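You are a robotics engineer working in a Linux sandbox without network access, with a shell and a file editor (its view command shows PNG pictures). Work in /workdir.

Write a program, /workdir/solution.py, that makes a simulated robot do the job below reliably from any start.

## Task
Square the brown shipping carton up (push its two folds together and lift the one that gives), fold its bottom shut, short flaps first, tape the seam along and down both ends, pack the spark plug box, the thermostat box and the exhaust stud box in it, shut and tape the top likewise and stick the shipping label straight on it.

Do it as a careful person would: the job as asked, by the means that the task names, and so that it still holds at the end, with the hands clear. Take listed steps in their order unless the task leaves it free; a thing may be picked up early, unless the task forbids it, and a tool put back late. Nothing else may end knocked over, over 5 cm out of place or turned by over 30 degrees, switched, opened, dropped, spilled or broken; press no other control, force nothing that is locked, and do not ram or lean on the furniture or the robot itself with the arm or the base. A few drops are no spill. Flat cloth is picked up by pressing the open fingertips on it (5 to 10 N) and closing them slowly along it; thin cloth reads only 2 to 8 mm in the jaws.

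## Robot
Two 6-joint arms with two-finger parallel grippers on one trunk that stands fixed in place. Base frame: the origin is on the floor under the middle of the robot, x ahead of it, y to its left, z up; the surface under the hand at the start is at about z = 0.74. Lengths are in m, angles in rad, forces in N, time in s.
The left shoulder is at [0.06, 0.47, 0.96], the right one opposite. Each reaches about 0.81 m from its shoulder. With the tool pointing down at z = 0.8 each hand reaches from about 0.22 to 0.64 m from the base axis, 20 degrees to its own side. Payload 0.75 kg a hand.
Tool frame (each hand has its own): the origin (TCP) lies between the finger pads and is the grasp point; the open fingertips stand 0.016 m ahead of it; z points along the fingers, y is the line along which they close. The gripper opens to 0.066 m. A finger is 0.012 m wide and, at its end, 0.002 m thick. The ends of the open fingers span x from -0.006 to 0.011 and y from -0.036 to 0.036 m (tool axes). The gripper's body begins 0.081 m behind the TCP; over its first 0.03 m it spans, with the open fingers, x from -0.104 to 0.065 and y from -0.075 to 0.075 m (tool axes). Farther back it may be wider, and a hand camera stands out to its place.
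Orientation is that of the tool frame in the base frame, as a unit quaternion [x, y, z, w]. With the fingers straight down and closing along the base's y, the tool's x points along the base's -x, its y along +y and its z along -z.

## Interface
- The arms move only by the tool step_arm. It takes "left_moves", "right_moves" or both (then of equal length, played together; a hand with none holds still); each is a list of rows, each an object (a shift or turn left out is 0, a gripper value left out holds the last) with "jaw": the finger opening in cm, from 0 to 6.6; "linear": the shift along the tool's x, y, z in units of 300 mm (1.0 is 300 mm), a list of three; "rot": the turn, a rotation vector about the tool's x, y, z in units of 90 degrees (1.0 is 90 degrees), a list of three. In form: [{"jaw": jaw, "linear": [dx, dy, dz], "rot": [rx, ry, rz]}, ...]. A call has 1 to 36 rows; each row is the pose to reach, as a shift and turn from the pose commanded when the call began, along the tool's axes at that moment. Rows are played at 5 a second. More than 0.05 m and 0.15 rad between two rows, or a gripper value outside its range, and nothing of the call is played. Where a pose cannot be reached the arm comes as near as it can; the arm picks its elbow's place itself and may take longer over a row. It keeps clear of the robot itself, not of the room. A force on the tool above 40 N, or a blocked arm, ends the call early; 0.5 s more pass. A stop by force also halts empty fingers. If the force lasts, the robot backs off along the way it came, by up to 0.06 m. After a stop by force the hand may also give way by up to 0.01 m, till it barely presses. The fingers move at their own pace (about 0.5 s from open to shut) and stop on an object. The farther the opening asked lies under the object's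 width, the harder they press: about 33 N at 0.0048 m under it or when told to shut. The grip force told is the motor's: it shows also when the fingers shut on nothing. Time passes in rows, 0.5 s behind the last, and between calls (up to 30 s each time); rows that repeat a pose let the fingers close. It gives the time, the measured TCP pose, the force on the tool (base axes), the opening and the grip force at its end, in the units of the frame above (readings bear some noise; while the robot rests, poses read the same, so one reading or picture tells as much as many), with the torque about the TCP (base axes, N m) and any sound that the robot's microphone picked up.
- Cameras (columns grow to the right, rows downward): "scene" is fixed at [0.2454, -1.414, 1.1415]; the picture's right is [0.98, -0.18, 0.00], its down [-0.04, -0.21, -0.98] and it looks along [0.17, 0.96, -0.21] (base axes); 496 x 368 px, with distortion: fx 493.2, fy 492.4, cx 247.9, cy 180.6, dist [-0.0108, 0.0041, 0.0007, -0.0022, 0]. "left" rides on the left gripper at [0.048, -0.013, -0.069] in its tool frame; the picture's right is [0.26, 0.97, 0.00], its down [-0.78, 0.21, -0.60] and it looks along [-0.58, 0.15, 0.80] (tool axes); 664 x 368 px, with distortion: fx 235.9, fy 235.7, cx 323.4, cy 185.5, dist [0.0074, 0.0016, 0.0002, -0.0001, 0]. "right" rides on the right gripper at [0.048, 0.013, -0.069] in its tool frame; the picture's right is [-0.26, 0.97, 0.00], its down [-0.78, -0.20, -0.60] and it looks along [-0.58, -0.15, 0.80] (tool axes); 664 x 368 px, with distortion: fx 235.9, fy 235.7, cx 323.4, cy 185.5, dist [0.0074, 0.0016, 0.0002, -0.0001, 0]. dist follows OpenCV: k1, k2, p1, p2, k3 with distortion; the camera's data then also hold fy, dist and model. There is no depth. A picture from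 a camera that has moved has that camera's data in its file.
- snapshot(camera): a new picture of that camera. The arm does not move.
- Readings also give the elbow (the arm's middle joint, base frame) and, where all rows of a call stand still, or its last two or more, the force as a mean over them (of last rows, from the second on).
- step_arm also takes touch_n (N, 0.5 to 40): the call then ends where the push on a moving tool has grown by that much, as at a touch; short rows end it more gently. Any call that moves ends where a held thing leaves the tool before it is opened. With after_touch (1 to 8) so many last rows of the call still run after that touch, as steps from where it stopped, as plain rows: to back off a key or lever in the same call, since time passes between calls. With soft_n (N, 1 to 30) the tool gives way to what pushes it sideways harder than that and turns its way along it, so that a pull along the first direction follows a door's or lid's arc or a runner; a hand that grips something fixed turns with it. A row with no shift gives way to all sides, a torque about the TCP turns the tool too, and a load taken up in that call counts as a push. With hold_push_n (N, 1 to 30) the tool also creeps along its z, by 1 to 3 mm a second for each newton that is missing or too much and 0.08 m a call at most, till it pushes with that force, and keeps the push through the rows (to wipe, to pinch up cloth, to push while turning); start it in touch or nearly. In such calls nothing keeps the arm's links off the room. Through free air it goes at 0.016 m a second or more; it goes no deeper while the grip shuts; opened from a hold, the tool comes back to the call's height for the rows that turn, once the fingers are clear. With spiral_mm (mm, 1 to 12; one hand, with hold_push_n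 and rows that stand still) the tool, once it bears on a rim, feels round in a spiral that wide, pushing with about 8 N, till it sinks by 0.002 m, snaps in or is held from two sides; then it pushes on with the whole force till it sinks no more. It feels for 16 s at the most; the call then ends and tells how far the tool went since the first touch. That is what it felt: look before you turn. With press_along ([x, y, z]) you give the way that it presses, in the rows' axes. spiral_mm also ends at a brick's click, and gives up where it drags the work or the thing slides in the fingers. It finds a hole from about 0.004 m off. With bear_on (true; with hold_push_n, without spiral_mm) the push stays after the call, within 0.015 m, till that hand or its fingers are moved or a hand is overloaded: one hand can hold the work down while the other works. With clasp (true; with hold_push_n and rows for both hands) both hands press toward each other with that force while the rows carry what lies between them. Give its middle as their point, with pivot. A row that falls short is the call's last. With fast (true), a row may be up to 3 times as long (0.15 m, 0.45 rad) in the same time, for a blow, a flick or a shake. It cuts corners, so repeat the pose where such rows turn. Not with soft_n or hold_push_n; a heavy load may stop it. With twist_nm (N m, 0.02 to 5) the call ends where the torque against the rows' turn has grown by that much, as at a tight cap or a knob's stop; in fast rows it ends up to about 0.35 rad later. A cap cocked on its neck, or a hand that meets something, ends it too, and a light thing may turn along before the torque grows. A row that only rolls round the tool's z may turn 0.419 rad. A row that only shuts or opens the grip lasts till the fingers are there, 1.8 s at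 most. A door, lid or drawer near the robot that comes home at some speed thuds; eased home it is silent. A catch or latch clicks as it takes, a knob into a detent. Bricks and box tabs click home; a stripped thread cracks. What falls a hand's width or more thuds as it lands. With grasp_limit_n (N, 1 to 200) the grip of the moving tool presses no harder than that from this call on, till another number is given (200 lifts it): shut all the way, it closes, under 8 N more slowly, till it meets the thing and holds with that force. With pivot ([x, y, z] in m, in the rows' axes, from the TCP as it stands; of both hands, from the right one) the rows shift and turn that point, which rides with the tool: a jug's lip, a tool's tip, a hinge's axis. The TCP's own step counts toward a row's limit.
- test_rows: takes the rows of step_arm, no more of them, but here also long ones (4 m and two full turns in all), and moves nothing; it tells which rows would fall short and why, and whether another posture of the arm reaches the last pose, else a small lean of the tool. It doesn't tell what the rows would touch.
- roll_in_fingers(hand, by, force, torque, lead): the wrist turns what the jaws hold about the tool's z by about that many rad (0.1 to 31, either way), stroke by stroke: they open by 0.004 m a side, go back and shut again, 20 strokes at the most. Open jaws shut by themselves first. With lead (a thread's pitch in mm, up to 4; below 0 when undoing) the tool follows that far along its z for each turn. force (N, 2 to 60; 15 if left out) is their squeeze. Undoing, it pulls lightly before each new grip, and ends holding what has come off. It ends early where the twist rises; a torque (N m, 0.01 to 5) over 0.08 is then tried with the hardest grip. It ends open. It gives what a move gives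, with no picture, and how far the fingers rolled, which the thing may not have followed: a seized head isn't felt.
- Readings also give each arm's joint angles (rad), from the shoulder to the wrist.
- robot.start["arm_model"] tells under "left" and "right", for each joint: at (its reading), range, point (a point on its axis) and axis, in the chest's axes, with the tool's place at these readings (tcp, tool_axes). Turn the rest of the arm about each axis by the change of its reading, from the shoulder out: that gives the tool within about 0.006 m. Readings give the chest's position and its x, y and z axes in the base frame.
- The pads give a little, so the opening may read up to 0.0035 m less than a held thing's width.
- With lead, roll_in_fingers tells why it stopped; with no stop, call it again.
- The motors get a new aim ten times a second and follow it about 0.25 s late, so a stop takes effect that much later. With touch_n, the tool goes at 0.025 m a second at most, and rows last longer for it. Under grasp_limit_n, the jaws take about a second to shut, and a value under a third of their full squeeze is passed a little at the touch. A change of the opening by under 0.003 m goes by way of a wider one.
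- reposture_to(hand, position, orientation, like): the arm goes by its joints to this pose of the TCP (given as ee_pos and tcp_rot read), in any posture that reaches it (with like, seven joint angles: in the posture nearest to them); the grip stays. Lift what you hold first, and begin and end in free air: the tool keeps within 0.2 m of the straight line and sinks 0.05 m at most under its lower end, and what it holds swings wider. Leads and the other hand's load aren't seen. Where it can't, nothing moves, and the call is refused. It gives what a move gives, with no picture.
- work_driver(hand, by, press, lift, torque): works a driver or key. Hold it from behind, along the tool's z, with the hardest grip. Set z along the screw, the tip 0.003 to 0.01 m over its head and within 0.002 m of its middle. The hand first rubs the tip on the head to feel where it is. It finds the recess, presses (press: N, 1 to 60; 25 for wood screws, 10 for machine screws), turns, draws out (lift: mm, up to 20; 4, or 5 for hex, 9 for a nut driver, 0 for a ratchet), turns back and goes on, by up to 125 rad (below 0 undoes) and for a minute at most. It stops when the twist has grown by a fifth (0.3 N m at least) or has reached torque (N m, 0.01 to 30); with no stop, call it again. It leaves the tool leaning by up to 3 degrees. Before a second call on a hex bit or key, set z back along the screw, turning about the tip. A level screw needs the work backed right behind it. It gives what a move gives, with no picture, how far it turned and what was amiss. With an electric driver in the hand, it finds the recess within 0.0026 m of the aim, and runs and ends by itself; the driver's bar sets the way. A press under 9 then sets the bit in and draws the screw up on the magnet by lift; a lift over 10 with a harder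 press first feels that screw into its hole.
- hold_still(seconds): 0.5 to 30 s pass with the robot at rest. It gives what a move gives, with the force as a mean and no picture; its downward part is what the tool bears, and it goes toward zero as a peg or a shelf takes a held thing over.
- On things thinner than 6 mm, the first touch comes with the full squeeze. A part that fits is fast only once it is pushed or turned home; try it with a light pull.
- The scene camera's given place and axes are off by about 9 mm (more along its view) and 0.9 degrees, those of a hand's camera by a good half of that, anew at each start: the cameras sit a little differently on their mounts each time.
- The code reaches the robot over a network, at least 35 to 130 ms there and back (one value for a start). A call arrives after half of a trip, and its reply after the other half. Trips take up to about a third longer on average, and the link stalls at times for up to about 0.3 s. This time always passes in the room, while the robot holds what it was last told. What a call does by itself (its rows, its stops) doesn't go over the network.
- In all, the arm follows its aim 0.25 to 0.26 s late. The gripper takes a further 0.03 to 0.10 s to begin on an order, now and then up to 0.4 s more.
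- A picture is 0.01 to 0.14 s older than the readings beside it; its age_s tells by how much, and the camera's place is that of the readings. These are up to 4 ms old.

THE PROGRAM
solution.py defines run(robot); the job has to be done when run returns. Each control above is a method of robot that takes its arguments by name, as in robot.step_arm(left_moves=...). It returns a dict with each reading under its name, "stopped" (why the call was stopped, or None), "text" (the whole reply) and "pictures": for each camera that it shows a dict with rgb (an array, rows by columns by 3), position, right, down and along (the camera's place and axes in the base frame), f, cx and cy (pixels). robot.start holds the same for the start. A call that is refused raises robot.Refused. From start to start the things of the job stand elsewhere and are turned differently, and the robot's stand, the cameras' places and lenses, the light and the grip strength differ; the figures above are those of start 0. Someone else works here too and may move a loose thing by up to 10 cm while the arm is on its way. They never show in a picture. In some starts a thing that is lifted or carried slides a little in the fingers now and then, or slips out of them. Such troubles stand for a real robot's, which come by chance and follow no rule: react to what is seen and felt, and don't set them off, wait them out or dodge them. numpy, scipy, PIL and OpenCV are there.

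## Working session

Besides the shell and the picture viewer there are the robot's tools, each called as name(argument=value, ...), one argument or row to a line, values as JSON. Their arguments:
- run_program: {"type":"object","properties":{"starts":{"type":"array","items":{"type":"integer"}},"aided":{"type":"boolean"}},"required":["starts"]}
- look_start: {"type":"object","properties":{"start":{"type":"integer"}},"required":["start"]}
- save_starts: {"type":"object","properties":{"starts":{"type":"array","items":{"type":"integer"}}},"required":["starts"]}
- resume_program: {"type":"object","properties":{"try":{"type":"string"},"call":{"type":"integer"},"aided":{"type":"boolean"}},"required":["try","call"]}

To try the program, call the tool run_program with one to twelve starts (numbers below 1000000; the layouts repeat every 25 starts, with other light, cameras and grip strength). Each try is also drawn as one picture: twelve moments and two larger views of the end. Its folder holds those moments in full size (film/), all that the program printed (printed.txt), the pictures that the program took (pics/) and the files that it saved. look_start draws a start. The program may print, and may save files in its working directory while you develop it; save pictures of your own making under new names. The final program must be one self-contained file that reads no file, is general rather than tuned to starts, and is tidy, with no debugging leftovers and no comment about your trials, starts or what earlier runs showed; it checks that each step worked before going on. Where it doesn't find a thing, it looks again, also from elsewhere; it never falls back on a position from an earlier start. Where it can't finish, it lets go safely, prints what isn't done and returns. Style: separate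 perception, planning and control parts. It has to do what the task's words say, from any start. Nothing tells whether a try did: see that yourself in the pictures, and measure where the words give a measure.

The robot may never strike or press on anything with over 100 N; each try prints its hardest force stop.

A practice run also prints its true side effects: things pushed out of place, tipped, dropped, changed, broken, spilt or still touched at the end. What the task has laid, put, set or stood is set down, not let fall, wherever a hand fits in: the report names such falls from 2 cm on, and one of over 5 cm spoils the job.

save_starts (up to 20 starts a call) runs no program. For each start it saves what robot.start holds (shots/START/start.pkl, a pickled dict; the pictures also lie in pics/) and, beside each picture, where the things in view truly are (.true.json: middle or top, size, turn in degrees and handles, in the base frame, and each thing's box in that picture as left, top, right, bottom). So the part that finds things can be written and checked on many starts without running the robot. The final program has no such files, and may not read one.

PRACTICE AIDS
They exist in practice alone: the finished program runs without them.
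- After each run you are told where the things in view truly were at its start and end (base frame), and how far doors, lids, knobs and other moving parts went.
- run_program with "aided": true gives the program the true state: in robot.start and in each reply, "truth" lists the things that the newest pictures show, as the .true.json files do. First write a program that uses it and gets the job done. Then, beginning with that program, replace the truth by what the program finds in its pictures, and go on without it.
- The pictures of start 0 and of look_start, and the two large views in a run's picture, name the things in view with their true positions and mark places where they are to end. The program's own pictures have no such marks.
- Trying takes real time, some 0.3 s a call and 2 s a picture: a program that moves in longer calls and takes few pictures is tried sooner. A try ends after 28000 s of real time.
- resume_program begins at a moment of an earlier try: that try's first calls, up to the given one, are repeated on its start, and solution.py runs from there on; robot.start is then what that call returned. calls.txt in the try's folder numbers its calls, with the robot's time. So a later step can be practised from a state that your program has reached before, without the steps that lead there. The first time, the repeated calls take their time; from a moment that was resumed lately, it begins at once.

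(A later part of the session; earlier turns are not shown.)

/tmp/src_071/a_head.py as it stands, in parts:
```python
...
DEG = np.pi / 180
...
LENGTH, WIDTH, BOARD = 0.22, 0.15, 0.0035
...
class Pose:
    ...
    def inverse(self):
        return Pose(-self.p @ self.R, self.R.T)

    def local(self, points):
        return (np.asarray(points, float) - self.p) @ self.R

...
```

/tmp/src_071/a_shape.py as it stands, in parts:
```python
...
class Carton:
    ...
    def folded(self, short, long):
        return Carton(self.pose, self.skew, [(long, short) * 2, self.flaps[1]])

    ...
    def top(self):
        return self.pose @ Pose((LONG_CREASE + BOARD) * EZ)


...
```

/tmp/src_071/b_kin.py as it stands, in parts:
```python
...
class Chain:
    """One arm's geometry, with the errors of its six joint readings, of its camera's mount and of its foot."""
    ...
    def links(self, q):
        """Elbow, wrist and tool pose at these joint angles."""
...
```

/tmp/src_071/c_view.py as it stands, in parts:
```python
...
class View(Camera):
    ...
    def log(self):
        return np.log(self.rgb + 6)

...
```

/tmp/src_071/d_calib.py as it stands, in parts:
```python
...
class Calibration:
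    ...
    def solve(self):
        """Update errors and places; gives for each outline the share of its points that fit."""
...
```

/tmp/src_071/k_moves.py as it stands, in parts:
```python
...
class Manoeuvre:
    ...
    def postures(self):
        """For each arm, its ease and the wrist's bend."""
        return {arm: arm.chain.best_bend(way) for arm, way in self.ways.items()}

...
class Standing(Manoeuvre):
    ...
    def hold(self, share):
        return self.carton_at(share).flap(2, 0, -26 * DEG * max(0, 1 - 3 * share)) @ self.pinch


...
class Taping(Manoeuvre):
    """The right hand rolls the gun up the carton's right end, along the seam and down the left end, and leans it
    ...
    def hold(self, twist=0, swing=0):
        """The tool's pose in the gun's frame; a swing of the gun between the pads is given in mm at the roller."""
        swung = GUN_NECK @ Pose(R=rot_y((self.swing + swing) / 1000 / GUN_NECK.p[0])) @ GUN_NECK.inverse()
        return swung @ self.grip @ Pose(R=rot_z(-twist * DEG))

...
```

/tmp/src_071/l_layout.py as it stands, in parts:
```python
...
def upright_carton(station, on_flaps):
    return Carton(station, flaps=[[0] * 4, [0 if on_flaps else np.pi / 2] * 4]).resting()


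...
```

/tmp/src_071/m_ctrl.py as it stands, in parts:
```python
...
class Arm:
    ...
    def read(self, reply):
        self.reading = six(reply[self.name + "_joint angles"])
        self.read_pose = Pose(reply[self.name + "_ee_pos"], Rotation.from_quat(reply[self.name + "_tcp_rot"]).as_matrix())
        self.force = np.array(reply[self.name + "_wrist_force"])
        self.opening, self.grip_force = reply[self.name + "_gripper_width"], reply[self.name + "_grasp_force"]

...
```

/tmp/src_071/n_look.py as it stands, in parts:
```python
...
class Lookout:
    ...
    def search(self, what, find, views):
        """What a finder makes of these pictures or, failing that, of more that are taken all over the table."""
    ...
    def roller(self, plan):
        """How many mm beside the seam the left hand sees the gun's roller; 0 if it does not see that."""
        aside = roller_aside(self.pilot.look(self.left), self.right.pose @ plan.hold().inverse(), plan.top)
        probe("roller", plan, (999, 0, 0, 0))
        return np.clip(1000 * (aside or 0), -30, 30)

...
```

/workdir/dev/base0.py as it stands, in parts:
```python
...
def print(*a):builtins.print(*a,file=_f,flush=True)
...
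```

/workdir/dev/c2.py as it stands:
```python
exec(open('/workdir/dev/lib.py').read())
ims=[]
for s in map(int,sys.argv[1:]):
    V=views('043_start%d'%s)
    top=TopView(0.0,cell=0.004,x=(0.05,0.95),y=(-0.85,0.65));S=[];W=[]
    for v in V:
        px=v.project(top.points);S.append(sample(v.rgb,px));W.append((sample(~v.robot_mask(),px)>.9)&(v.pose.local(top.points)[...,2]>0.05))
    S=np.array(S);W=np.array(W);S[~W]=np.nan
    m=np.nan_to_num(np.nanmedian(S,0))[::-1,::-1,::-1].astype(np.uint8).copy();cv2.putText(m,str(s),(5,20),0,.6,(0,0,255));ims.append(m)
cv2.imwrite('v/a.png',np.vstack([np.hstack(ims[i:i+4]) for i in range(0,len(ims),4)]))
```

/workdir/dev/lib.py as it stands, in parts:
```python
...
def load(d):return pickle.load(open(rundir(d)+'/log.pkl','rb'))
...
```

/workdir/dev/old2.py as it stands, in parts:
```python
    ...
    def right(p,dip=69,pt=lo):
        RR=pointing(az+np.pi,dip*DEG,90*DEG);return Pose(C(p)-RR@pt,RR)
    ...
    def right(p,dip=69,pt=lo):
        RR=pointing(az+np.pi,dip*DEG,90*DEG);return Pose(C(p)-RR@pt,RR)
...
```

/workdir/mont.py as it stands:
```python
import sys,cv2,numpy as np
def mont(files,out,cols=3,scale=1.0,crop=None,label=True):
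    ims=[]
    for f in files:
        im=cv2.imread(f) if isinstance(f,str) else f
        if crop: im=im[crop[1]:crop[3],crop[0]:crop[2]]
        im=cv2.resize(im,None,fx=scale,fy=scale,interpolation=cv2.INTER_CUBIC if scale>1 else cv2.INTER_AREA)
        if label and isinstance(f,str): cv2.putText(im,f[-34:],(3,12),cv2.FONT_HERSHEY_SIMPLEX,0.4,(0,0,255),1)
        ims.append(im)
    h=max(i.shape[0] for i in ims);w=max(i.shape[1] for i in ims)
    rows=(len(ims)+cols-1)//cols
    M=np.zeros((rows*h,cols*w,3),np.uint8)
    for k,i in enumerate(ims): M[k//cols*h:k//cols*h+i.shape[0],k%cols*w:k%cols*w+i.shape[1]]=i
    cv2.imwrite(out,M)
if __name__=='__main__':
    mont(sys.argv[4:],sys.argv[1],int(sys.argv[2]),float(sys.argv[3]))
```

```bash
cd /workdir && cat dev/exp.py dev/harness.py dev/s.sh dev/r.sh; cat /tmp/c2.py; grep -n "roller" dev/truth.py | head
```

```text
_insist = Job.insist
def _ins(self, step, tries=5):
    def guarded():
        if SPY.t > TMAX: raise KeyboardInterrupt
        return step()
    try: return _insist(self, guarded, tries)
    except KeyboardInterrupt: raise RuntimeError('too long')
Job.insist = _ins
TMAX = 1900

# ---- development harness ----
import pickle, os, builtins, traceback, sys, time, types
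np.set_printoptions(precision=4, suppress=True, linewidth=220)
_out = open('out.txt', 'a')
class Spy:
    def __init__(s, robot):
        s._r = robot; s.start = robot.start; s.Refused = robot.Refused; s.n = 0; s.log = []; s.last = robot.start; s.T = {}; s.t = robot.start.get('time_s', 0)
        s.upd(robot.start)
    def upd(s, r):
        for x in r.get('truth', []): s.T[x['name'].replace('brown shipping ', '').replace('carton ', '')] = dict(x, n=s.n)
    def __getattr__(s, name):
        def call(**k):
            r = getattr(s._r, name)(**k); s.n += 1; s.upd(r)
            if 'time_s' in r: s.last = r; s.t = r['time_s']
            for key, v in r.items():
                if (key not in s.start or key == 'heard') and key not in ('taken', 'stops so far', 'truth') and 'allow a turn' not in key and 'mean' not in key: note('!!', key, str(v)[:110]) if str(v).replace('rip','').strip(', ') else 0
            e = dict(n=s.n, kind=name, r=r, state={k: v for k, v in s.last.items() if k not in ('truth', 'pictures', 'text')}, args=k)
            if JOB: e['aim'] = {a.name: a.joints for a in JOB.arms}; e['errors'] = {a.name: a.chain.errors.copy() for a in JOB.arms}; e['white'] = {a.name: a.chain.white for a in JOB.arms}
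            s.log.append(e)
            return r
        return call
JOB = SPY = None
import re
def note(*a): builtins.print('[%d %.0fs]' % (SPY.n, SPY.t), re.sub(r'(?<=\S) +', ' ', re.sub(r'array|np.float64|\.(?=[ \],])|(?<=\[) +', '', ' '.join(map(str, a)))), file=_out, flush=True)
def where(): return '<'.join('%s:%d'%(f.name,f.lineno) for f in traceback.extract_tb(sys.exc_info()[2])[:0:-1])
def scene(): JOB.pilot.play(); SPY.snapshot(camera='scene')
def _mm(v): return ','.join('%d'%round(x*1e3) for x in v)
def _dg(v): return ','.join('%d'%round(x/DEG) for x in np.ravel(v))
def _fresh(k): return k in SPY.T and SPY.T[k]['n']==SPY.n
def _perr(P,Q,per=2*np.pi): return 'None' if P is None else _mm((P.p-Q.p)[:2])+',%.1f'%(wrap(P.yaw-Q.yaw,per)/DEG)
def _pl(P): return '(%s %s)'%(_mm(P.p),_dg(P.yaw))
def _tgun(): g=SPY.T['red tape gun'];return on_table(*g['centre'][:2],g['yaw']*DEG,.029)@Pose((.1425,-.053,0))
def _hgun(P):
    g=SPY.T['red tape gun'];c,h=np.array(g['centre']),np.array(g['handles'][0]);a=P.R@unit((.0934,.017,0));b=unit(c-h)
    RR=rot(np.cross(a,b))@P.R;return Pose((c+h)/2-RR@vec(-.1425-.0467,.053-.0085,0),RR)
def _TK():
    K=upright(true_carton());K.old='' if any(v['n']==SPY.n and 'now' in v for v in SPY.T.values()) else 'OLD';return K
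def _ks(K): return '%s%s t%s sk%s fl %s'%(K.old,_pl(K.pose),_dg(np.arccos(np.clip(K.pose.R[2,2],-1,1))),_dg(K.skew),_dg(K.flaps[0]))
def probe(kind,*a):
    if not SPY.T: return note(kind,*[x if not isinstance(x,Pose) else _pl(x) for x in a if not isinstance(x,(Manoeuvre,Block))],_pl(JOB.world.carton.pose),*([_dg(JOB.world.carton.flaps[0])] if kind=='carton' else [_mm(a[0].top.local((JOB.right.pose@a[0].grip.inverse()).p)),_mm(JOB.right.force@a[0].top.R/1e3)] if kind=='roller' else ['%s lag %s F %s'%(x.name[0],_mm(x.lag),_mm(x.force/1e3)) for x in JOB.arms] if kind=='state' else []))
    try: _probe(kind,*a)
    except Exception as e: note(kind,'probe?',repr(e)[:60])
def _probe(kind,*a):
    J=JOB;W=J.world;T=SPY.T
    if kind=='survey':
        t=T['label feeder'];K=_TK()
        note('survey flat',_pl(K.pose),_perr(W.carton.pose,K.pose),'gun',_perr(W.gun,_tgun()),'feeder',_perr(W.feeder,on_table(*t['centre'][:2],(t['yaw']+90)*DEG)),*[_perr(W.goods[n].pose,true_box(n).pose,np.pi) for n in GOODS],'st',*map(_pl,(J.squaring_station,J.folding_station,J.taping_station)))
    elif kind=='flat': K=_TK();note('flat',_ks(K),'err',_perr(W.carton.pose,K.pose))
    elif kind=='carton': K=_TK();C=W.carton;note('carton',_ks(K),'err',_perr(C.pose,K.pose),'sk',_dg(C.skew-K.skew),'fl',_dg(C.flaps[0]-K.flaps[0]),'mm %.3f'%a[0])
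    elif kind in GOODS:
        b=a[0] if a else W.goods[kind];t=true_box(kind);note(kind[:5],'' if _fresh(kind) else 'OLD',_pl(t.pose),'tilt',T[kind]['tilt'],'err',_perr(b and b.pose,t.pose,np.pi),*(['in',_mm(_TK().pose.local(t.pose.p))] if a[1:] else []))
    elif kind=='gun': note('gun err',_perr(W.gun,_tgun()))
    elif kind=='held gun': G=_hgun(a[1]);note('held gun','' if _fresh('red tape gun') else 'OLD','true',_mm(a[1].local(G.p)),'seen',a[0] and _mm(a[1].local(a[0].p)))
    elif kind=='roller':
        p=a[0];K=_TK();P=J.right.pose@p.hold(np.sign(a[1][3])*J.pried).inverse();G=_hgun(P);S=K.top
        note('roll',_mm(np.array(a[1])/1e3),K.old,'K',_mm(p.top.local(S.p)),'' if _fresh('red tape gun') else 'OLD','true',_mm(S.local(G.p)),'read',_mm(p.top.local(P.p)),'lean',_dg(np.arcsin((G.R[:,0]@S.R)[:2])),'F',_mm(J.right.force@S.R/1e3),'w%.1f'%(J.right.opening*1e3),SPY.log[-1]['r'].get('heard') or '')
    elif kind=='label':
        t=T['shipping label'];P=Pose(t['centre'],rot_z((t['yaw']+90)*DEG));note('label',_pl(P),'tilt',t['tilt'],'err',_perr(a[0],P,np.pi),*(['on carton',_mm(_TK().top.local(P.p)),_dg(wrap(P.yaw-_TK().pose.yaw,np.pi))] if a[1:] else []))
    elif kind=='state': note(*a,_ks(_TK()),*['%s lag %s F %s'%(x.name[0],_mm(x.lag),_mm(x.force/1e3)) for x in J.arms])
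    else: note(kind,*a)
class _P(pickle.Pickler):
    def persistent_id(s, o):
        if o is SPY: return 'spy'
        if isinstance(o, (type, types.FunctionType)) and globals().get(o.__name__) is o and o.__module__ == Pose.__module__: return 'g:' + o.__name__
class _U(pickle.Unpickler):
    def persistent_load(s, i): return SPY if i == 'spy' else globals()[i[2:]]
def checkpoint(name):
    JOB.pilot.play()
    if SPY.log and SPY.log[-1]['kind'] == 'snapshot': SPY.hold_still(seconds=0.5)
    with open('ck_%s.pkl' % name, 'wb') as f: _P(f).dump((JOB, SPY.n, SPY.T))
    note('CHECKPOINT', name, SPY.t)
def run(robot):
    global JOB, SPY
    SPY = Spy(robot); first = 0
    if robot.start.get('time_s', 1) > 0:
        d, first = min(((abs(t - robot.start['time_s']), d, k) for d, k, t in RESUME))[1:]
        JOB, SPY.n, SPY.T = _U(open('/workdir/runs/%s/ck_%s.pkl' % (d, first), 'rb')).load(); first += 1
        J=Job(types.SimpleNamespace(start=pickle.load(open('/workdir/shots/0/start.pkl','rb'))))
        for a,b in((JOB,J),(JOB.pilot,J.pilot),(JOB.lookout,J.lookout),(JOB.world,J.world),*zip(JOB.arms,J.arms)):[vars(a).setdefault(k,v) for k,v in vars(b).items()]
    else: JOB = Job(SPY)
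    try:
        for k, (what, step) in list(enumerate(JOB.steps()))[first:LAST + 1]:
            t = time.process_time(); JOB.insist(step)
            note('DONE', what, 'cpu', round(time.process_time() - t), time.strftime('%T')); checkpoint(k)
        if LAST>=14: JOB.leave()
        builtins.print('ok', LAST)
    except Exception:
        note('Traceback', where(), repr(sys.exc_info()[1])); builtins.print(k, repr(sys.exc_info()[1])[:90])
        for c in ('scene', 'left', 'right'): SPY.snapshot(camera=c)
    finally:
        pickle.dump(SPY.log, open('log.pkl', 'wb'))
#!/bin/bash
# brief of runs
for d in /workdir/runs/$1*; do echo "== $(basename $d)"; grep -E "TROUBLE|Traceback|TAPE|!!|on carton|survey| in -?[0-9]" $d/out.txt | grep -v "heard snap$" | cut -c1-${2:-190}; tail -1 $d/out.txt | cut -c1-60; done
#!/bin/bash
# taping lines
grep -E "roll|band|TAPE|TROUBLE|held gun|Traceback|stopped" /workdir/runs/$1*/out.txt -h | sed -E 's/ [0-9]+s\] roll/]/; s/ K [-0-9,]+//; s/999,0,0,0/look/' | cut -c1-130
exec(open('/workdir/dev/lib.py').read())
import types
class _U(pickle.Unpickler):
    def persistent_load(s,i): return None if i=='spy' else globals()[i[2:]]
def ck(d,k): return _U(open('/workdir/runs/%s/ck_%d.pkl'%(d,k),'rb')).load()[0]
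J=ck('071_start49',5);W=J.world
for C in (W.carton,upright_carton(J.taping_station,True).folded(np.pi/2,np.pi/2)):
  print(C.pose.p,C.pose.yaw/DEG,C.skew/DEG)
  for roll in range(0,-81,-10):
    m=turning_over(J.arms,C,J.folding_station,roll)
    print(roll,round(m.merit(W.things,-9),2),[feas(a.chain,m.ways[a]) for a in J.arms[:1+(roll==0)]])
```

```bash
cd /workdir && for s in 45 49 65 54; do echo == $s; grep -E "roll|TAPE|steady" runs/071_start$s/out.txt | grep -E "roll -1[0-9][0-9]|TAPE|steady" | sed -E 's/ [0-9]+s\] roll/]/' | cut -c1-150 | head -26; done
```

```text
== 45
[246 490s] steady (358,-187,866 -61) t0 sk88 fl 90,90,90,91 l lag -6,7,-43 F -3,4,23 r lag -2,-1,-12 F -2,-4,0
[248] -104,-4,13,0 K -2,1,-1 true -93,1,8 read -102,9,9 lean 16,1 F 11,-6,-3 w21.8 rip, rip
[249] -112,14,20,0 K -2,1,-1 true -111,-1,13 read -114,5,13 lean 21,0 F 14,-10,-11 w21.8 
[250] -130,18,48,0 K -2,1,-1 true -133,5,13 read -134,13,14 lean 47,2 F 17,-9,-8 w21.8 
[251] -140,8,58,0 K -2,1,-1 true -143,4,3 read -145,14,3 lean 57,2 F 17,-7,-6 w21.8 
[252] -144,-27,62,7 K -2,1,-1 true -135,4,-17 read -136,12,-17 lean 67,2 F 20,-9,-5 w21.8 
[253] -117,-39,69,7 K -2,1,-1 true -126,-12,-52 read -119,12,-40 lean 66,-2 F -6,0,1 w22.4 snap, rip
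[254] -110,-59,69,7 K -2,1,-1 true -126,-12,-74 read -122,15,-65 lean 65,-2 F -11,1,1 w22.8 
[255] -144,-27,62,7 K -2,1,-1 true -152,-1,-27 read -147,18,-19 lean 59,-1 F 2,-2,-11 w22.8 
[256] -110,-38,69,7 K -1,1,-1 true -126,-7,-44 read -120,15,-34 lean 64,-1 F -15,6,-3 w22.8 rip
[257] -103,-58,69,7 K -1,1,-1 true -127,-7,-78 read -120,16,-68 lean 63,-1 F -8,-1,1 w23.1 rip
[258] -110,-48,55,7 K -1,1,-1 true -127,-3,-55 read -122,18,-50 lean 50,-1 F -22,9,-6 w23.4 
[259] -110,-54,39,7 K -1,1,-1 true -131,-3,-57 read -125,13,-53 lean 34,-1 F -20,9,-3 w23.4 snap
[260] -160,-50,42,0 K -1,1,-1 true -190,-3,-67 read -166,13,-54 lean 33,-1 F 20,-9,-8 w22.8 
[278 580s] TAPE [0.063 -0.033]
[325 664s] steady (358,-188,866 -61) t0 sk88 fl 90,90,90,91 l lag -2,5,-43 F 1,-2,21 r lag -1,0,-13 F -1,-3,5
[327] -104,-4,13,-2 K -1,-2,-1 true -95,2,9 read -97,11,9 lean 15,-1 F 9,-8,0 w22.1 rip, rip
[328] -112,14,20,-2 K -1,-2,-1 true -113,-3,10 read -120,3,10 lean 20,-2 F 14,-10,-12 w21.8 rip
[329] -130,18,48,0 K -1,-2,-1 true -128,7,16 read -134,14,12 lean 50,1 F 21,-10,-10 w21.8 
[330] -140,8,58,0 K -1,-2,-1 true -141,7,5 read -146,15,0 lean 59,1 F 26,-10,-8 w21.8 
[331] -144,-27,62,7 K -1,-2,-1 true -132,3,-11 read -137,12,-17 lean 69,1 F 17,-7,-4 w21.8 
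[332] -117,-40,69,7 K 6,1,-1 true -125,4,-32 read -122,13,-38 lean 74,-1 F -12,4,0 w22.1 rip
[333] -110,-60,69,7 K 10,2,-1 true -125,7,-50 read -118,15,-56 lean 74,-1 F -13,1,1 w22.1 rip
[334] -110,-48,55,7 K 12,4,-1 true -126,11,-34 read -117,17,-37 lean 57,-2 F -23,10,-6 w22.1 rip
[335] -110,-54,39,7 K 12,4,-1 true -126,7,-41 read -118,13,-44 lean 42,-3 F -24,12,-4 w22.1 snap
[336] -160,-50,42,0 K 12,4,-1 true -177,9,-55 read -165,16,-55 lean 42,-5 F 20,-13,-7 w22.1 
== 49
[224 420s] steady (398,-171,866 -61) t0 sk87 fl 90,91,90,90 l lag -4,7,-43 F 8,-5,22 r lag -2,-1,-12 F -2,-5,-1
[226] -104,-4,13,0 K 0,-2,-1 true -100,1,9 read -101,11,9 lean 15,0 F 11,-9,-2 w21.9 rip, rip, rip
[227] -112,14,20,0 K 0,-2,-1 true -116,-5,13 read -116,4,13 lean 21,-2 F 12,-11,-11 w21.9 
[228] -130,18,48,0 K 0,-2,-1 true -133,5,14 read -133,15,13 lean 48,1 F 17,-10,-8 w21.9 
[229] -140,8,58,0 K 0,-2,-1 true -143,4,2 read -144,14,1 lean 58,1 F 15,-9,-5 w21.9 
[230] -145,-31,62,10 K 0,-2,-1 true -131,4,-14 read -131,13,-16 lean 70,1 F 23,-13,-4 w21.9 
[231] -117,-45,69,10 K 0,-2,-1 true -126,-13,-55 read -121,12,-49 lean 68,-3 F -8,3,1 w23.1 rip
[232] -110,-56,69,10 K 0,-2,-1 true -126,-13,-71 read -121,15,-68 lean 67,-3 F -19,7,-4 w23.5 
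[233] -110,-48,55,10 K 0,-2,-1 true -128,-12,-59 read -121,17,-55 lean 52,-4 F -23,12,-7 w23.6 
[234] -110,-54,39,10 K 0,-2,-1 true -130,-13,-60 read -124,11,-59 lean 36,-4 F -20,12,-3 w23.7 snap
[235] -160,-50,42,0 K 0,-2,-1 true -194,-9,-71 read -161,15,-56 lean 32,-4 F 17,-12,-7 w23.7 
[251 497s] TAPE [0.063 0.042]
[297 579s] steady (398,-172,866 -60) t0 sk87 fl 90,91,90,90 l lag -4,7,-43 F 6,-4,21 r lag -3,0,-13 F -1,-5,2
[299] -104,-4,13,-2 K -2,-2,-1 true -97,4,9 read -101,12,10 lean 15,0 F 11,-9,0 w22.2 rip, rip
[300] -112,14,20,-2 K -2,-2,-1 true -112,-7,11 read -116,2,11 lean 21,-2 F 12,-12,-13 w22.1 
[301] -130,18,48,0 K -2,-2,-1 true -129,4,13 read -134,13,10 lean 49,1 F 20,-13,-10 w22.0 
[302] -140,8,58,0 K -2,-2,-1 true -138,6,3 read -143,13,-1 lean 59,2 F 17,-10,-6 w22.0 
[303] -145,-31,62,9 K -2,-2,-1 true -128,5,-15 read -133,12,-22 lean 71,2 F 25,-14,-4 w22.0 
[304] -117,-38,69,9 K 9,5,-1 true -124,0,-29 read -117,8,-32 lean 76,-3 F 5,-8,-1 w22.0 rip
[305] -110,-58,69,9 K 13,6,-1 true -125,5,-47 read -113,13,-50 lean 75,-4 F -13,2,1 w22.0 rip
[306] -110,-68,69,9 K 13,6,-1 true -124,7,-56 read -113,14,-59 lean 76,-4 F -13,2,1 w22.0 
[307] -110,-48,55,9 K 14,6,-1 true -126,4,-37 read -114,13,-38 lean 59,-4 F -26,14,-6 w22.1 rip
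[308] -110,-54,39,9 K 14,6,-1 true -127,1,-45 read -115,9,-45 lean 43,-5 F -22,14,-3 w22.1 rip
[309] -108,-58,31,9 K 14,6,-1 true -131,-2,-48 read -118,7,-48 lean 34,-5 F -22,13,-1 w22.1 snap
[310] -160,-50,42,0 K 14,6,-1 true -179,13,-59 read -163,16,-56 lean 41,-6 F 19,-15,-7 w22.1 
[328 665s] TAPE [0.063 0.063]
== 65
[259 496s] steady (356,-171,866 -58) t0 sk87 fl 90,91,90,91 l lag -5,7,-43 F 3,-4,22 r lag -2,0,-12 F -3,-6,0
[261] -104,-4,13,-2 K -1,-2,-1 true -110,-1,9 read -104,10,8 lean 11,0 F 11,-8,-1 w22.0 rip, rip
[262] -112,14,20,-2 K -1,-2,-1 true -126,-8,12 read -121,1,11 lean 16,-3 F 13,-10,-9 w21.7 
[263] -130,18,48,0 K -1,-2,-1 true -138,1,8 read -133,11,9 lean 45,0 F 19,-11,-9 w21.7 
[264] -140,8,58,0 K -1,-2,-1 true -148,0,-3 read -144,11,-2 lean 55,0 F 22,-12,-7 w21.7 
[265] -144,-26,62,7 K -1,-2,-1 true -138,-1,-22 read -134,11,-21 lean 66,0 F 23,-12,-4 w21.7 
[266] -117,-35,69,7 K -1,-2,-1 true -127,-14,-46 read -120,10,-42 lean 66,-3 F -6,2,0 w22.5 rip
[267] -110,-54,69,7 K -1,-2,-1 true -126,-16,-68 read -120,11,-65 lean 65,-4 F -10,1,2 w23.0 
[268] -110,-48,55,7 K -1,-2,-1 true -125,-8,-48 read -118,16,-46 lean 50,-3 F -19,9,-8 w23.0 
[269] -110,-54,39,7 K -1,-2,-1 true -131,-11,-51 read -121,11,-50 lean 34,-3 F -21,11,-4 w23.0 snap
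[270] -160,-50,42,0 K -1,-2,-1 true -191,-12,-67 read -162,12,-56 lean 33,-5 F 19,-10,-6 w23.0 
[288 575s] TAPE [0.063 0.042]
[329 652s] steady (356,-171,866 -58) t0 sk87 fl 90,91,90,91 l lag -6,6,-43 F 1,1,24 r lag -1,-1,-13 F -3,-3,4
[331] -104,-4,13,0 K -2,-3,-1 true -99,3,9 read -100,11,9 lean 14,0 F 10,-9,-3 w22.0 rip, rip
[332] -112,14,20,0 K -2,-3,-1 true -120,-3,11 read -117,3,12 lean 18,-2 F 13,-11,-11 w21.7 
[333] -130,18,48,0 K -2,-3,-1 true -136,6,11 read -136,13,12 lean 46,1 F 21,-12,-9 w21.7 
[334] -140,8,58,0 K -2,-3,-1 true -146,4,0 read -145,14,1 lean 56,1 F 21,-11,-7 w21.7 
[335] -144,-26,62,7 K -2,-3,-1 true -137,4,-18 read -135,13,-14 lean 66,1 F 11,-6,-1 w21.7 
[336] -117,-42,69,7 K -2,-3,-1 true -127,-6,-51 read -121,14,-45 lean 67,-1 F -9,3,1 w22.7 rip
[337] -110,-57,69,7 K -2,-3,-1 true -125,-12,-68 read -120,14,-63 lean 66,-3 F -9,0,0 w23.0 
[338] -110,-48,55,7 K -2,-3,-1 true -126,-5,-48 read -120,19,-43 lean 51,-2 F -23,12,-7 w23.2 
[339] -110,-54,39,7 K -2,-3,-1 true -130,-6,-50 read -123,14,-48 lean 35,-3 F -21,11,-3 w23.2 snap
[340] -160,-50,42,0 K -2,-3,-1 true -183,3,-62 read -164,14,-52 lean 35,0 F 20,-12,-7 w23.0 
[358 731s] TAPE [0.063 0.063]
[539 1050s] steady (358,-172,792 -59) t0 sk93 fl 90,90,90,90 l lag -11,10,-42 F -6,8,22 r lag -2,-1,-12 F -2,-6,3
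[541] -104,-4,13,-6 K -2,-2,-2 true -103,2,8 read -109,10,8 lean 13,0 F 11,-9,2 w22.5 rip, rip, rip
== 54
[258 500s] steady (360,-175,866 -58) t0 sk87 fl 90,91,90,91 l lag -5,8,-44 F 0,1,24 r lag -2,-1,-12 F -2,-3,2
[260] -104,-4,13,-2 K 3,-1,-1 true -102,3,9 read -107,11,8 lean 13,-2 F 12,-9,-5 w21.8 rip, rip, rip
[261] -112,14,20,-2 K 3,-1,-1 true -116,-4,14 read -120,4,12 lean 19,-3 F 14,-10,-12 w21.8 
[262] -130,18,48,0 K 3,-1,-1 true -131,5,16 read -135,14,12 lean 48,-1 F 23,-13,-11 w21.8 
[263] -140,8,58,0 K 3,-1,-1 true -139,5,6 read -141,14,1 lean 59,-1 F 27,-14,-10 w21.8 
[264] -143,-25,62,7 K 3,-1,-1 true -132,4,-15 read -134,12,-21 lean 67,-1 F 28,-13,-7 w21.8 
[265] -117,-34,69,7 K 8,1,-1 true -126,2,-26 read -122,10,-31 lean 73,-1 F -12,2,2 w21.8 rip
[266] -110,-54,69,7 K 12,2,-1 true -124,7,-45 read -118,13,-50 lean 73,-2 F -13,1,2 w21.8 rip
[267] -110,-64,69,7 K 12,2,-1 true -124,10,-53 read -118,17,-59 lean 73,-3 F 15,-14,-1 w21.8 
[268] -110,-48,55,7 K 12,2,-1 true -126,8,-35 read -118,15,-38 lean 57,-3 F -30,13,-6 w21.8 rip
[269] -110,-54,39,7 K 12,2,-1 true -127,4,-42 read -119,11,-43 lean 41,-3 F -25,13,-3 w21.8 snap
[270] -160,-50,42,0 K 12,2,-1 true -172,11,-52 read -164,17,-55 lean 42,-5 F 21,-12,-8 w21.8 
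[288 584s] TAPE [0.066 0.06 ]
[470 917s] steady (360,-176,792 -59) t0 sk92 fl 90,90,90,91 l lag -8,11,-42 F -9,9,23 r lag -2,-2,-10 F -1,-3,4
[472] -104,-4,13,1 K 3,-2,-2 true -100,3,8 read -97,11,8 lean 15,-1 F 11,-7,2 w21.6 rip, rip
[473] -112,14,20,1 K 3,-2,-2 true -110,-4,15 read -109,3,13 lean 21,-3 F 14,-8,-8 w21.6 
[474] -130,18,48,0 K 3,-2,-2 true -134,5,13 read -134,11,12 lean 47,0 F 20,-9,-6 w21.6 
[475] -140,8,58,0 K 3,-2,-2 true -145,7,2 read -145,14,2 lean 57,0 F 18,-7,-2 w21.6 
[476] -143,-25,62,7 K 3,-2,-2 true -137,7,-18 read -135,12,-17 lean 66,0 F 24,-10,-2 w21.6 
[477] -117,-38,69,7 K 3,-2,-2 true -125,9,-43 read -123,15,-41 lean 68,1 F -3,1,1 w22.4 rip
[478] -110,-57,69,7 K 3,-2,-2 true -126,11,-58 read -123,16,-57 lean 67,2 F -15,0,6 w22.7 rip, snap, rip
[479] -110,-48,55,7 K 3,-2,-2 true -126,13,-46 read -124,19,-47 lean 52,1 F -24,9,-10 w23.0 snap, rip
[480] -110,-54,39,7 K 3,-2,-2 true -131,10,-49 read -128,16,-50 lean 35,1 F -21,8,-7 w23.0 snap
[481] -160,-50,42,0 K 3,-2,-2 true -174,9,-58 read -163,14,-54 lean 38,0 F 19,-9,-4 w22.1 
[497 994s] TAPE [0.072 0.072]
```

```bash
cd /workdir && cat > /tmp/c3.py <<'E'
exec(open('/workdir/dev/lib.py').read())
class _U(pickle.Unpickler):
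    def persistent_load(s,i): return None if i=='spy' else globals()[i[2:]]
def ck(d,k): return _U(open('/workdir/runs/%s/ck_%d.pkl'%(d,k),'rb')).load()[0]
print(LENGTH,WIDTH,BOARD)
for d in ('071_start45','071_start49'):
  J=ck(d,5)
  for tall in (True,False):
    C=upright_carton(J.taping_station,tall).folded(np.pi/2,np.pi/2);p=Taping(J.arms,C);b=p.postures[J.right][1]
    print(d,tall,C.top.p)
    for s in [(-130,18,48,0),(-140,8,58,0),(-144,-27,62,7),(-117,-39,69,7),None,(-141,-19,60,7),(-124,-26,68,7),(-117,-42,69,7),(-110,-58,69,7)]:
        if not s: print();continue
        P=p.roller(*s);q=J.right.chain.solve(P,b)
        print(s,(q/DEG).round(1),(1000*p.top.local((P@p.hold(0).inverse()).p)).round(),J.right.chain.links(q)[1].round(3))
E
python3 /tmp/c3.py; for s in 46 48 49 62 63 65; do grep -h "out of reach" runs/071_start$s/out.txt | head -2 | cut -c1-200; done
```

```text
0.22 0.15 0.0035
071_start45 True [ 0.36   -0.185   0.9212]
(-130, 18, 48, 0) [  88.9   27.7   71.1  -71.1   81.8 -135.7] [-130.   14.   18.] [0.07  0.017 1.153]
(-140, 8, 58, 0) [  91.2   38.1   62.1  -74.9   86.8 -141.9] [-140.   15.    8.] [0.049 0.056 1.107]
(-144, -27, 62, 7) [  92.    44.2   60.9  -76.5   87.6 -147.4] [-133.   13.  -11.] [0.042 0.07  1.056]
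(-117, -39, 69, 7) [  91.6   45.5   66.7  -79.6   88.  -146.4] [-108.   13.  -22.] [0.045 0.062 1.015]

(-141, -19, 60, 7) [  91.6   41.4   63.   -75.8   86.7 -146.5] [-129.   13.   -4.] [0.046 0.062 1.072]
(-124, -26, 68, 7) [  91.8   45.    64.1  -79.1   88.4 -148.5] [-115.   13.   -9.] [0.043 0.066 1.032]
(-117, -42, 69, 7) [  91.6   45.8   66.8  -79.6   87.9 -146. ] [-108.   13.  -25.] [0.045 0.062 1.012]
(-110, -58, 69, 7) [  91.3   46.    69.9  -79.9   87.  -142.9] [-101.   13.  -41.] [0.049 0.056 0.996]
071_start45 False [ 0.36   -0.185   0.8484]
(-130, 18, 48, 0) [  88.9   31.6   79.   -73.1   78.2 -124.3] [-130.   14.   18.] [0.07  0.017 1.08 ]
(-140, 8, 58, 0) [  91.2   42.7   68.2  -75.7   84.1 -131.5] [-140.   15.    8.] [0.049 0.056 1.034]
(-144, -27, 62, 7) [  92.    50.1   64.3  -77.1   85.4 -138.3] [-133.   13.  -11.] [0.042 0.07  0.984]
(-117, -39, 69, 7) [  91.6   52.8   67.7  -80.    86.5 -138.2] [-108.   13.  -22.] [0.045 0.062 0.942]

(-141, -19, 60, 7) [  91.6   47.    67.2  -76.6   84.4 -137. ] [-129.   13.   -4.] [0.046 0.062 1.   ]
(-124, -26, 68, 7) [  91.8   51.8   66.1  -79.4   86.8 -140. ] [-115.   13.   -9.] [0.043 0.066 0.96 ]
(-117, -42, 69, 7) [  91.6   53.2   67.7  -80.    86.5 -137.9] [-108.   13.  -25.] [0.045 0.062 0.939]
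(-110, -58, 69, 7) [  91.3   53.9   69.8  -80.4   85.7 -135.2] [-101.   13.  -41.] [0.049 0.056 0.923]
071_start49 True [ 0.4    -0.17    0.9212]
(-130, 18, 48, 0) [  84.9   30.7   65.9  -71.1   78.8 -139.1] [-130.   14.   18.] [0.11  0.032 1.153]
(-140, 8, 58, 0) [  87.5   41.    56.5  -75.2   83.9 -145.4] [-140.   15.    8.] [0.089 0.071 1.107]
(-144, -27, 62, 7) [  88.3   47.    55.4  -77.2   84.7 -150.9] [-133.   13.  -11.] [0.082 0.085 1.056]
(-117, -39, 69, 7) [  87.9   48.    61.7  -80.8   85.  -149.5] [-108.   13.  -22.] [0.085 0.077 1.015]

(-141, -19, 60, 7) [  87.9   44.1   57.6  -76.4   83.8 -149.9] [-129.   13.   -4.] [0.086 0.077 1.072]
(-124, -26, 68, 7) [  88.1   47.6   59.   -80.    85.4 -151.7] [-115.   13.   -9.] [0.083 0.081 1.032]
(-117, -42, 69, 7) [  87.9   48.2   61.9  -80.8   84.9 -149.1] [-108.   13.  -25.] [0.085 0.077 1.012]
(-110, -58, 69, 7) [  87.5   48.3   65.   -81.2   84.1 -146. ] [-101.   13.  -41.] [0.089 0.071 0.996]
071_start49 False [ 0.4    -0.17    0.8484]
(-130, 18, 48, 0) [  84.9   34.1   74.3  -73.7   75.2 -127.6] [-130.   14.   18.] [0.11  0.032 1.08 ]
(-140, 8, 58, 0) [  87.5   45.1   63.3  -76.6   81.2 -134.8] [-140.   15.    8.] [0.089 0.071 1.034]
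(-144, -27, 62, 7) [  88.3   52.5   59.2  -78.2   82.7 -141.6] [-133.   13.  -11.] [0.082 0.085 0.984]
(-117, -39, 69, 7) [  87.9   55.    62.9  -81.6   83.7 -141.4] [-108.   13.  -22.] [0.085 0.077 0.942]

(-141, -19, 60, 7) [  87.9   49.3   62.2  -77.6   81.6 -140.3] [-129.   13.   -4.] [0.086 0.077 1.   ]
(-124, -26, 68, 7) [  88.1   54.    61.2  -80.8   84.  -143.2] [-115.   13.   -9.] [0.083 0.081 0.96 ]
(-117, -42, 69, 7) [  87.9   55.4   62.8  -81.6   83.7 -141.1] [-108.   13.  -25.] [0.085 0.077 0.939]
(-110, -58, 69, 7) [  87.5   56.    65.1  -82.1   83.  -138.3] [-101.   13.  -41.] [0.089 0.071 0.923]
[527 1066s] !! right hand out of reach, approached as far as the arm can row 3 (row 3: the arm would meet the robot's body; short by 0.005 m and 0.0 rad)
[529 1068s] !! right hand out of reach, approached as far as the arm can row 1 (row 1: the arm would meet the robot's body; short by 0.003 m and 0.0 rad)
[595 1149s] !! right hand out of reach, approached as far as the arm can row 5 (row 5: the arm would meet the robot's body; short by 0.004 m and 0.0 rad)
[597 1151s] !! right hand out of reach, approached as far as the arm can row 2 (row 2: the arm would meet the robot's body; short by 0.006 m and 0.017 rad)
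[538 1052s] !! right hand out of reach, approached as far as the arm can row 3 (row 3: the arm would meet the robot's body; short by 0.017 m and 0.017 rad)
[471 918s] !! right hand out of reach, approached as far as the arm can row 5 (row 5: the arm would meet the robot's body; short by 0.003 m and 0.0 rad)
[473 920s] !! right hand out of reach, approached as far as the arm can row 2 (row 2: the arm would meet the robot's body; short by 0.005 m and 0.017 rad)
[498 995s] !! right hand out of reach, approached as far as the arm can row 5 (row 5: the arm would meet the robot's body; short by 0.003 m and 0.0 rad)
[500 996s] !! right hand out of reach, approached as far as the arm can row 1 (row 1: the arm would meet the robot's body; short by 0.004 m and 0.0 rad)
[549 1080s] !! right hand out of reach, approached as far as the arm can row 3 (row 3: the arm would meet the robot's body; short by 0.005 m and 0.0 rad)
[551 1082s] !! right hand out of reach, approached as far as the arm can row 1 (row 1: the arm would meet the robot's body; short by 0.008 m and 0.017 rad)
```

```bash
cd /workdir && cat > /tmp/c4.py <<'E'
exec(open('/workdir/dev/lib.py').read())
import glob
for d in sorted(glob.glob('/workdir/runs/071*')):
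    L=pickle.load(open(d+'/log.pkl','rb'));ch=Chain('right',pickle.load(open('/workdir/shots/0/start.pkl','rb')))
    o=[];low=[]
    for e in L:
        if 'aim' not in e or e['kind']!='step_arm':continue
        err=e['errors']['right'];q=e['aim']['right']
        w=ch.links(q-err[:6])[1];t=ch.links(q)[1]+err[12:]
        k=[v for k,v in e['r'].items() if k.startswith('right hand out of reach')]
        if w[0]<.16 and w[2]<.96:
            o.append('%s%s d%d'%('!'+re.search(r'short by ([\d.]+)',k[0])[1] if k else '',(w*1000).round().astype(int),1000*(t-w)[2]))
    print(d[-2:],*o[:6])
E
python3 /tmp/c4.py; grep -n "ROBOT_STAND" src/*.py | head -3; grep -n "trunk\|body" src/i_route.py src/h_plan.py
```

```text
43 [ 67  91 945] d0 [ 72  85 933] d0
45 [ 35  87 947] d1 [ 41  82 934] d1
46 [ 32  68 940] d0 [ 38  63 932] d0 [ 34  77 943] d0 !0.005[ 41  72 923] d0 !0.003[ 37  70 909] d0 !0.008[ 36  69 898] d0
47 [ 88 102 947] d0 [ 88 102 936] d0
48 [ 42  69 947] d0 !0.004[ 49  65 927] d0 !0.006[ 44  62 919] d0
49 [ 91 101 949] d0 [ 97  96 929] d0 [ 98  91 914] d0 !0.017[ 96  86 903] d0
52 [ 64  91 948] d1 [ 67  85 931] d1
54 [  8  65 945] d2 [ 12  60 926] d2
57 [ 40  85 943] d0 [ 43  87 935] d0
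62 [ 32  67 949] d1 !0.003[ 40  64 929] d1 !0.005[ 37  62 921] d1
63 [104 104 950] d0 [102  97 930] d0 [ 94  98 945] d0 !0.003[ 97  92 927] d0 !0.004[ 96  92 916] d0 !0.005[ 96  88 908] d0
65 [ 53  90 957] d0 [ 59  85 937] d0 !0.005[ 62  87 925] d0 !0.008[ 55  83 917] d0
src/f_world.py:12:        return ROBOT_STAND + [FEEDER.at(self.feeder), LABEL.at(self.feeder)] + ([self.leaflet] if self.leaflet else [])
src/f_world.py:25:            return ROBOT_STAND + UNSEEN
src/i_route.py:9:ROBOT_STAND = [Block(Pose((-0.027, 0, 0.795)), (0.4, 1.2, 0.07)),
```

```bash
cd /workdir && grep -E "roll|TAPE|steady|held gun" runs/071_start63/out.txt | sed -E 's/ [0-9]+s\] roll/]/' | cut -c1-150 | sed -n '/^\[4[5-9][0-9]/p' | head -32; for s in 47 57 65; do grep -E "roll -1..,-[0-9]+,6[29]" runs/071_start$s/out.txt | sed -E 's/ [0-9]+s\] roll/]/' | cut -c1-150 | tail -5; done
```

```text
[461 910s] held gun true 1,-1,-13 seen 1,0,-14
[468] 999,0,0,0 K -1,-1,-2 true 152,-1,15 read 151,0,14 lean 22,0 F 4,-11,-8 w21.9 
[470] 112,-57,13,-8 K -1,-1,-2 true 126,-2,-56 read 123,-1,-56 lean 14,0 F 8,3,-8 w22.8 rip
[471] 109,-3,15,-8 K -1,-1,-2 true 123,9,-4 read 124,-2,-3 lean 17,4 F 6,3,-12 w23.1 snap, rip, rip
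[472] 114,14,17,-8 K -1,-1,-2 true 105,15,11 read 102,0,11 lean 14,5 F 3,4,-12 w22.5 
[473] 102,21,18,-3 K -1,-1,-2 true 105,15,20 read 99,1,20 lean 19,5 F 6,-12,-6 w22.2 
[474] 999,0,0,0 K -1,-1,-2 true 105,16,20 read 94,2,20 lean 19,5 F 6,-12,-6 w22.2 
[475] 90,16,18,-3 K -1,-1,-2 true 92,-2,14 read 85,1,16 lean 19,0 F 3,-12,-8 w22.2 
[476] 86,-2,17,-3 K -1,-1,-2 true 90,2,8 read 85,7,8 lean 18,0 F -2,3,11 w22.2 rip
[477] 999,0,0,0 K -1,-1,-2 true 90,3,8 read 81,8,8 lean 18,0 F -2,3,11 w22.2 
[478] 50,-4,16,-3 K -1,-1,-2 true 58,-2,8 read 53,8,8 lean 18,-1 F 6,-8,3 w22.2 rip
[479] 999,0,0,0 K -1,-1,-2 true 58,0,7 read 49,9,7 lean 18,-1 F 6,-8,3 w22.2 
[480] 10,-4,15,-3 K -1,-1,-2 true 16,-3,8 read 11,9,8 lean 16,-2 F 6,-8,3 w22.2 rip
[481] 999,0,0,0 K -1,-1,-2 true 16,-1,8 read 7,10,8 lean 16,-2 F 6,-8,3 w22.2 
[487 959s] steady (392,-182,792 -64) t0 sk93 fl 90,90,90,90 l lag -6,12,-42 F -11,12,21 r lag -3,-1,-12 F -2,-4,5
[488] -45,-4,13,-3 K -1,-1,-2 true -39,-4,8 read -45,10,8 lean 14,-2 F 9,-7,5 w22.2 rip, rip
[489] -104,-4,13,-3 K -1,-1,-2 true -100,-3,8 read -105,11,9 lean 13,-2 F 9,-8,3 w22.2 rip, rip
[490] -112,14,20,-3 K -1,-1,-2 true -114,-12,11 read -118,2,11 lean 20,-5 F 12,-11,-8 w22.2 
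[491] -130,18,48,0 K -1,-1,-2 true -125,-2,15 read -132,11,11 lean 50,-2 F 20,-12,-6 w22.2 
[492] -140,8,58,0 K -1,-1,-2 true -126,1,6 read -132,13,0 lean 60,-1 F 25,-14,-5 w22.2 
[493] -143,-24,62,6 K -1,-1,-2 true -120,0,0 read -129,12,-11 lean 69,2 F 2,-6,5 w22.2 
[494] -117,-43,69,6 K 11,1,-2 true -121,4,0 read -119,22,-20 lean 78,-2 F 7,-10,10 w22.5 
[495] -110,-63,69,6 K 15,1,-2 true -126,-33,-54 read -100,20,-59 lean 66,-17 F 3,-3,0 w21.9 
[496] -143,-24,62,6 K 15,1,-2 true -154,-31,-4 read -128,13,-8 lean 60,-17 F -7,3,-11 w21.9 
[497] -110,-46,69,6 K 15,1,-2 true -128,-35,-38 read -102,10,-42 lean 67,-16 F 17,-10,1 w21.9 
[499] -103,-64,69,6 K 15,1,-2 true -127,-35,-46 read -101,12,-50 lean 67,-16 F -13,7,-6 w21.9 
[276] -110,-49,69,6 K 0,-1,-1 true -126,-9,-60 read -125,14,-61 lean 67,-2 F -9,1,1 w23.1 
[508] -143,-24,62,6 K -3,-1,-2 true -124,0,-11 read -137,13,-24 lean 68,1 F 13,-9,0 w22.2 rip
[509] -117,-30,69,6 K 9,1,-2 true -125,1,-23 read -123,15,-35 lean 73,-1 F 8,-11,-1 w22.2 
[510] -110,-50,69,6 K 10,1,-2 true -125,4,-38 read -123,17,-50 lean 74,0 F 5,-10,2 w22.2 rip
[511] -110,-60,69,6 K 10,1,-2 true -126,7,-48 read -123,19,-58 lean 73,0 F 1,-8,3 w22.2 rip
[247] -110,-59,69,6 K -1,-2,-1 true -125,5,-76 read -129,18,-76 lean 64,1 F -2,-4,1 w23.5 
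[454] -143,-24,62,6 K -2,-2,-2 true -130,2,-14 read -137,10,-24 lean 68,1 F 26,-12,-1 w22.1 
[455] -117,-30,69,6 K 4,0,-2 true -125,-2,-23 read -124,8,-32 lean 73,0 F -12,1,1 w22.1 rip
[456] -110,-50,69,6 K 6,0,-2 true -125,2,-43 read -123,12,-52 lean 73,1 F -7,-4,1 w22.1 rip
[457] -110,-58,69,6 K 7,0,-2 true -125,6,-49 read -122,16,-58 lean 72,0 F 13,-14,3 w22.1 rip
[546] -144,-26,62,7 K -2,-2,-2 true -131,2,-12 read -138,10,-22 lean 69,1 F 26,-14,-2 w22.2 
[547] -117,-34,69,7 K 7,-1,-2 true -125,3,-23 read -121,10,-33 lean 74,1 F 3,-6,0 w22.2 rip
[548] -110,-54,69,7 K 9,0,-2 true -126,2,-39 read -120,12,-48 lean 74,0 F -14,1,1 w22.2 rip
[550] -110,-66,69,7 K 9,0,-2 true -125,4,-45 read -119,13,-56 lean 74,0 F 10,-4,-3 w22.2 
[552] -110,-74,69,7 K 9,0,-2 true -126,6,-49 read -120,12,-58 lean 73,0 F -15,9,-6 w22.2 
```

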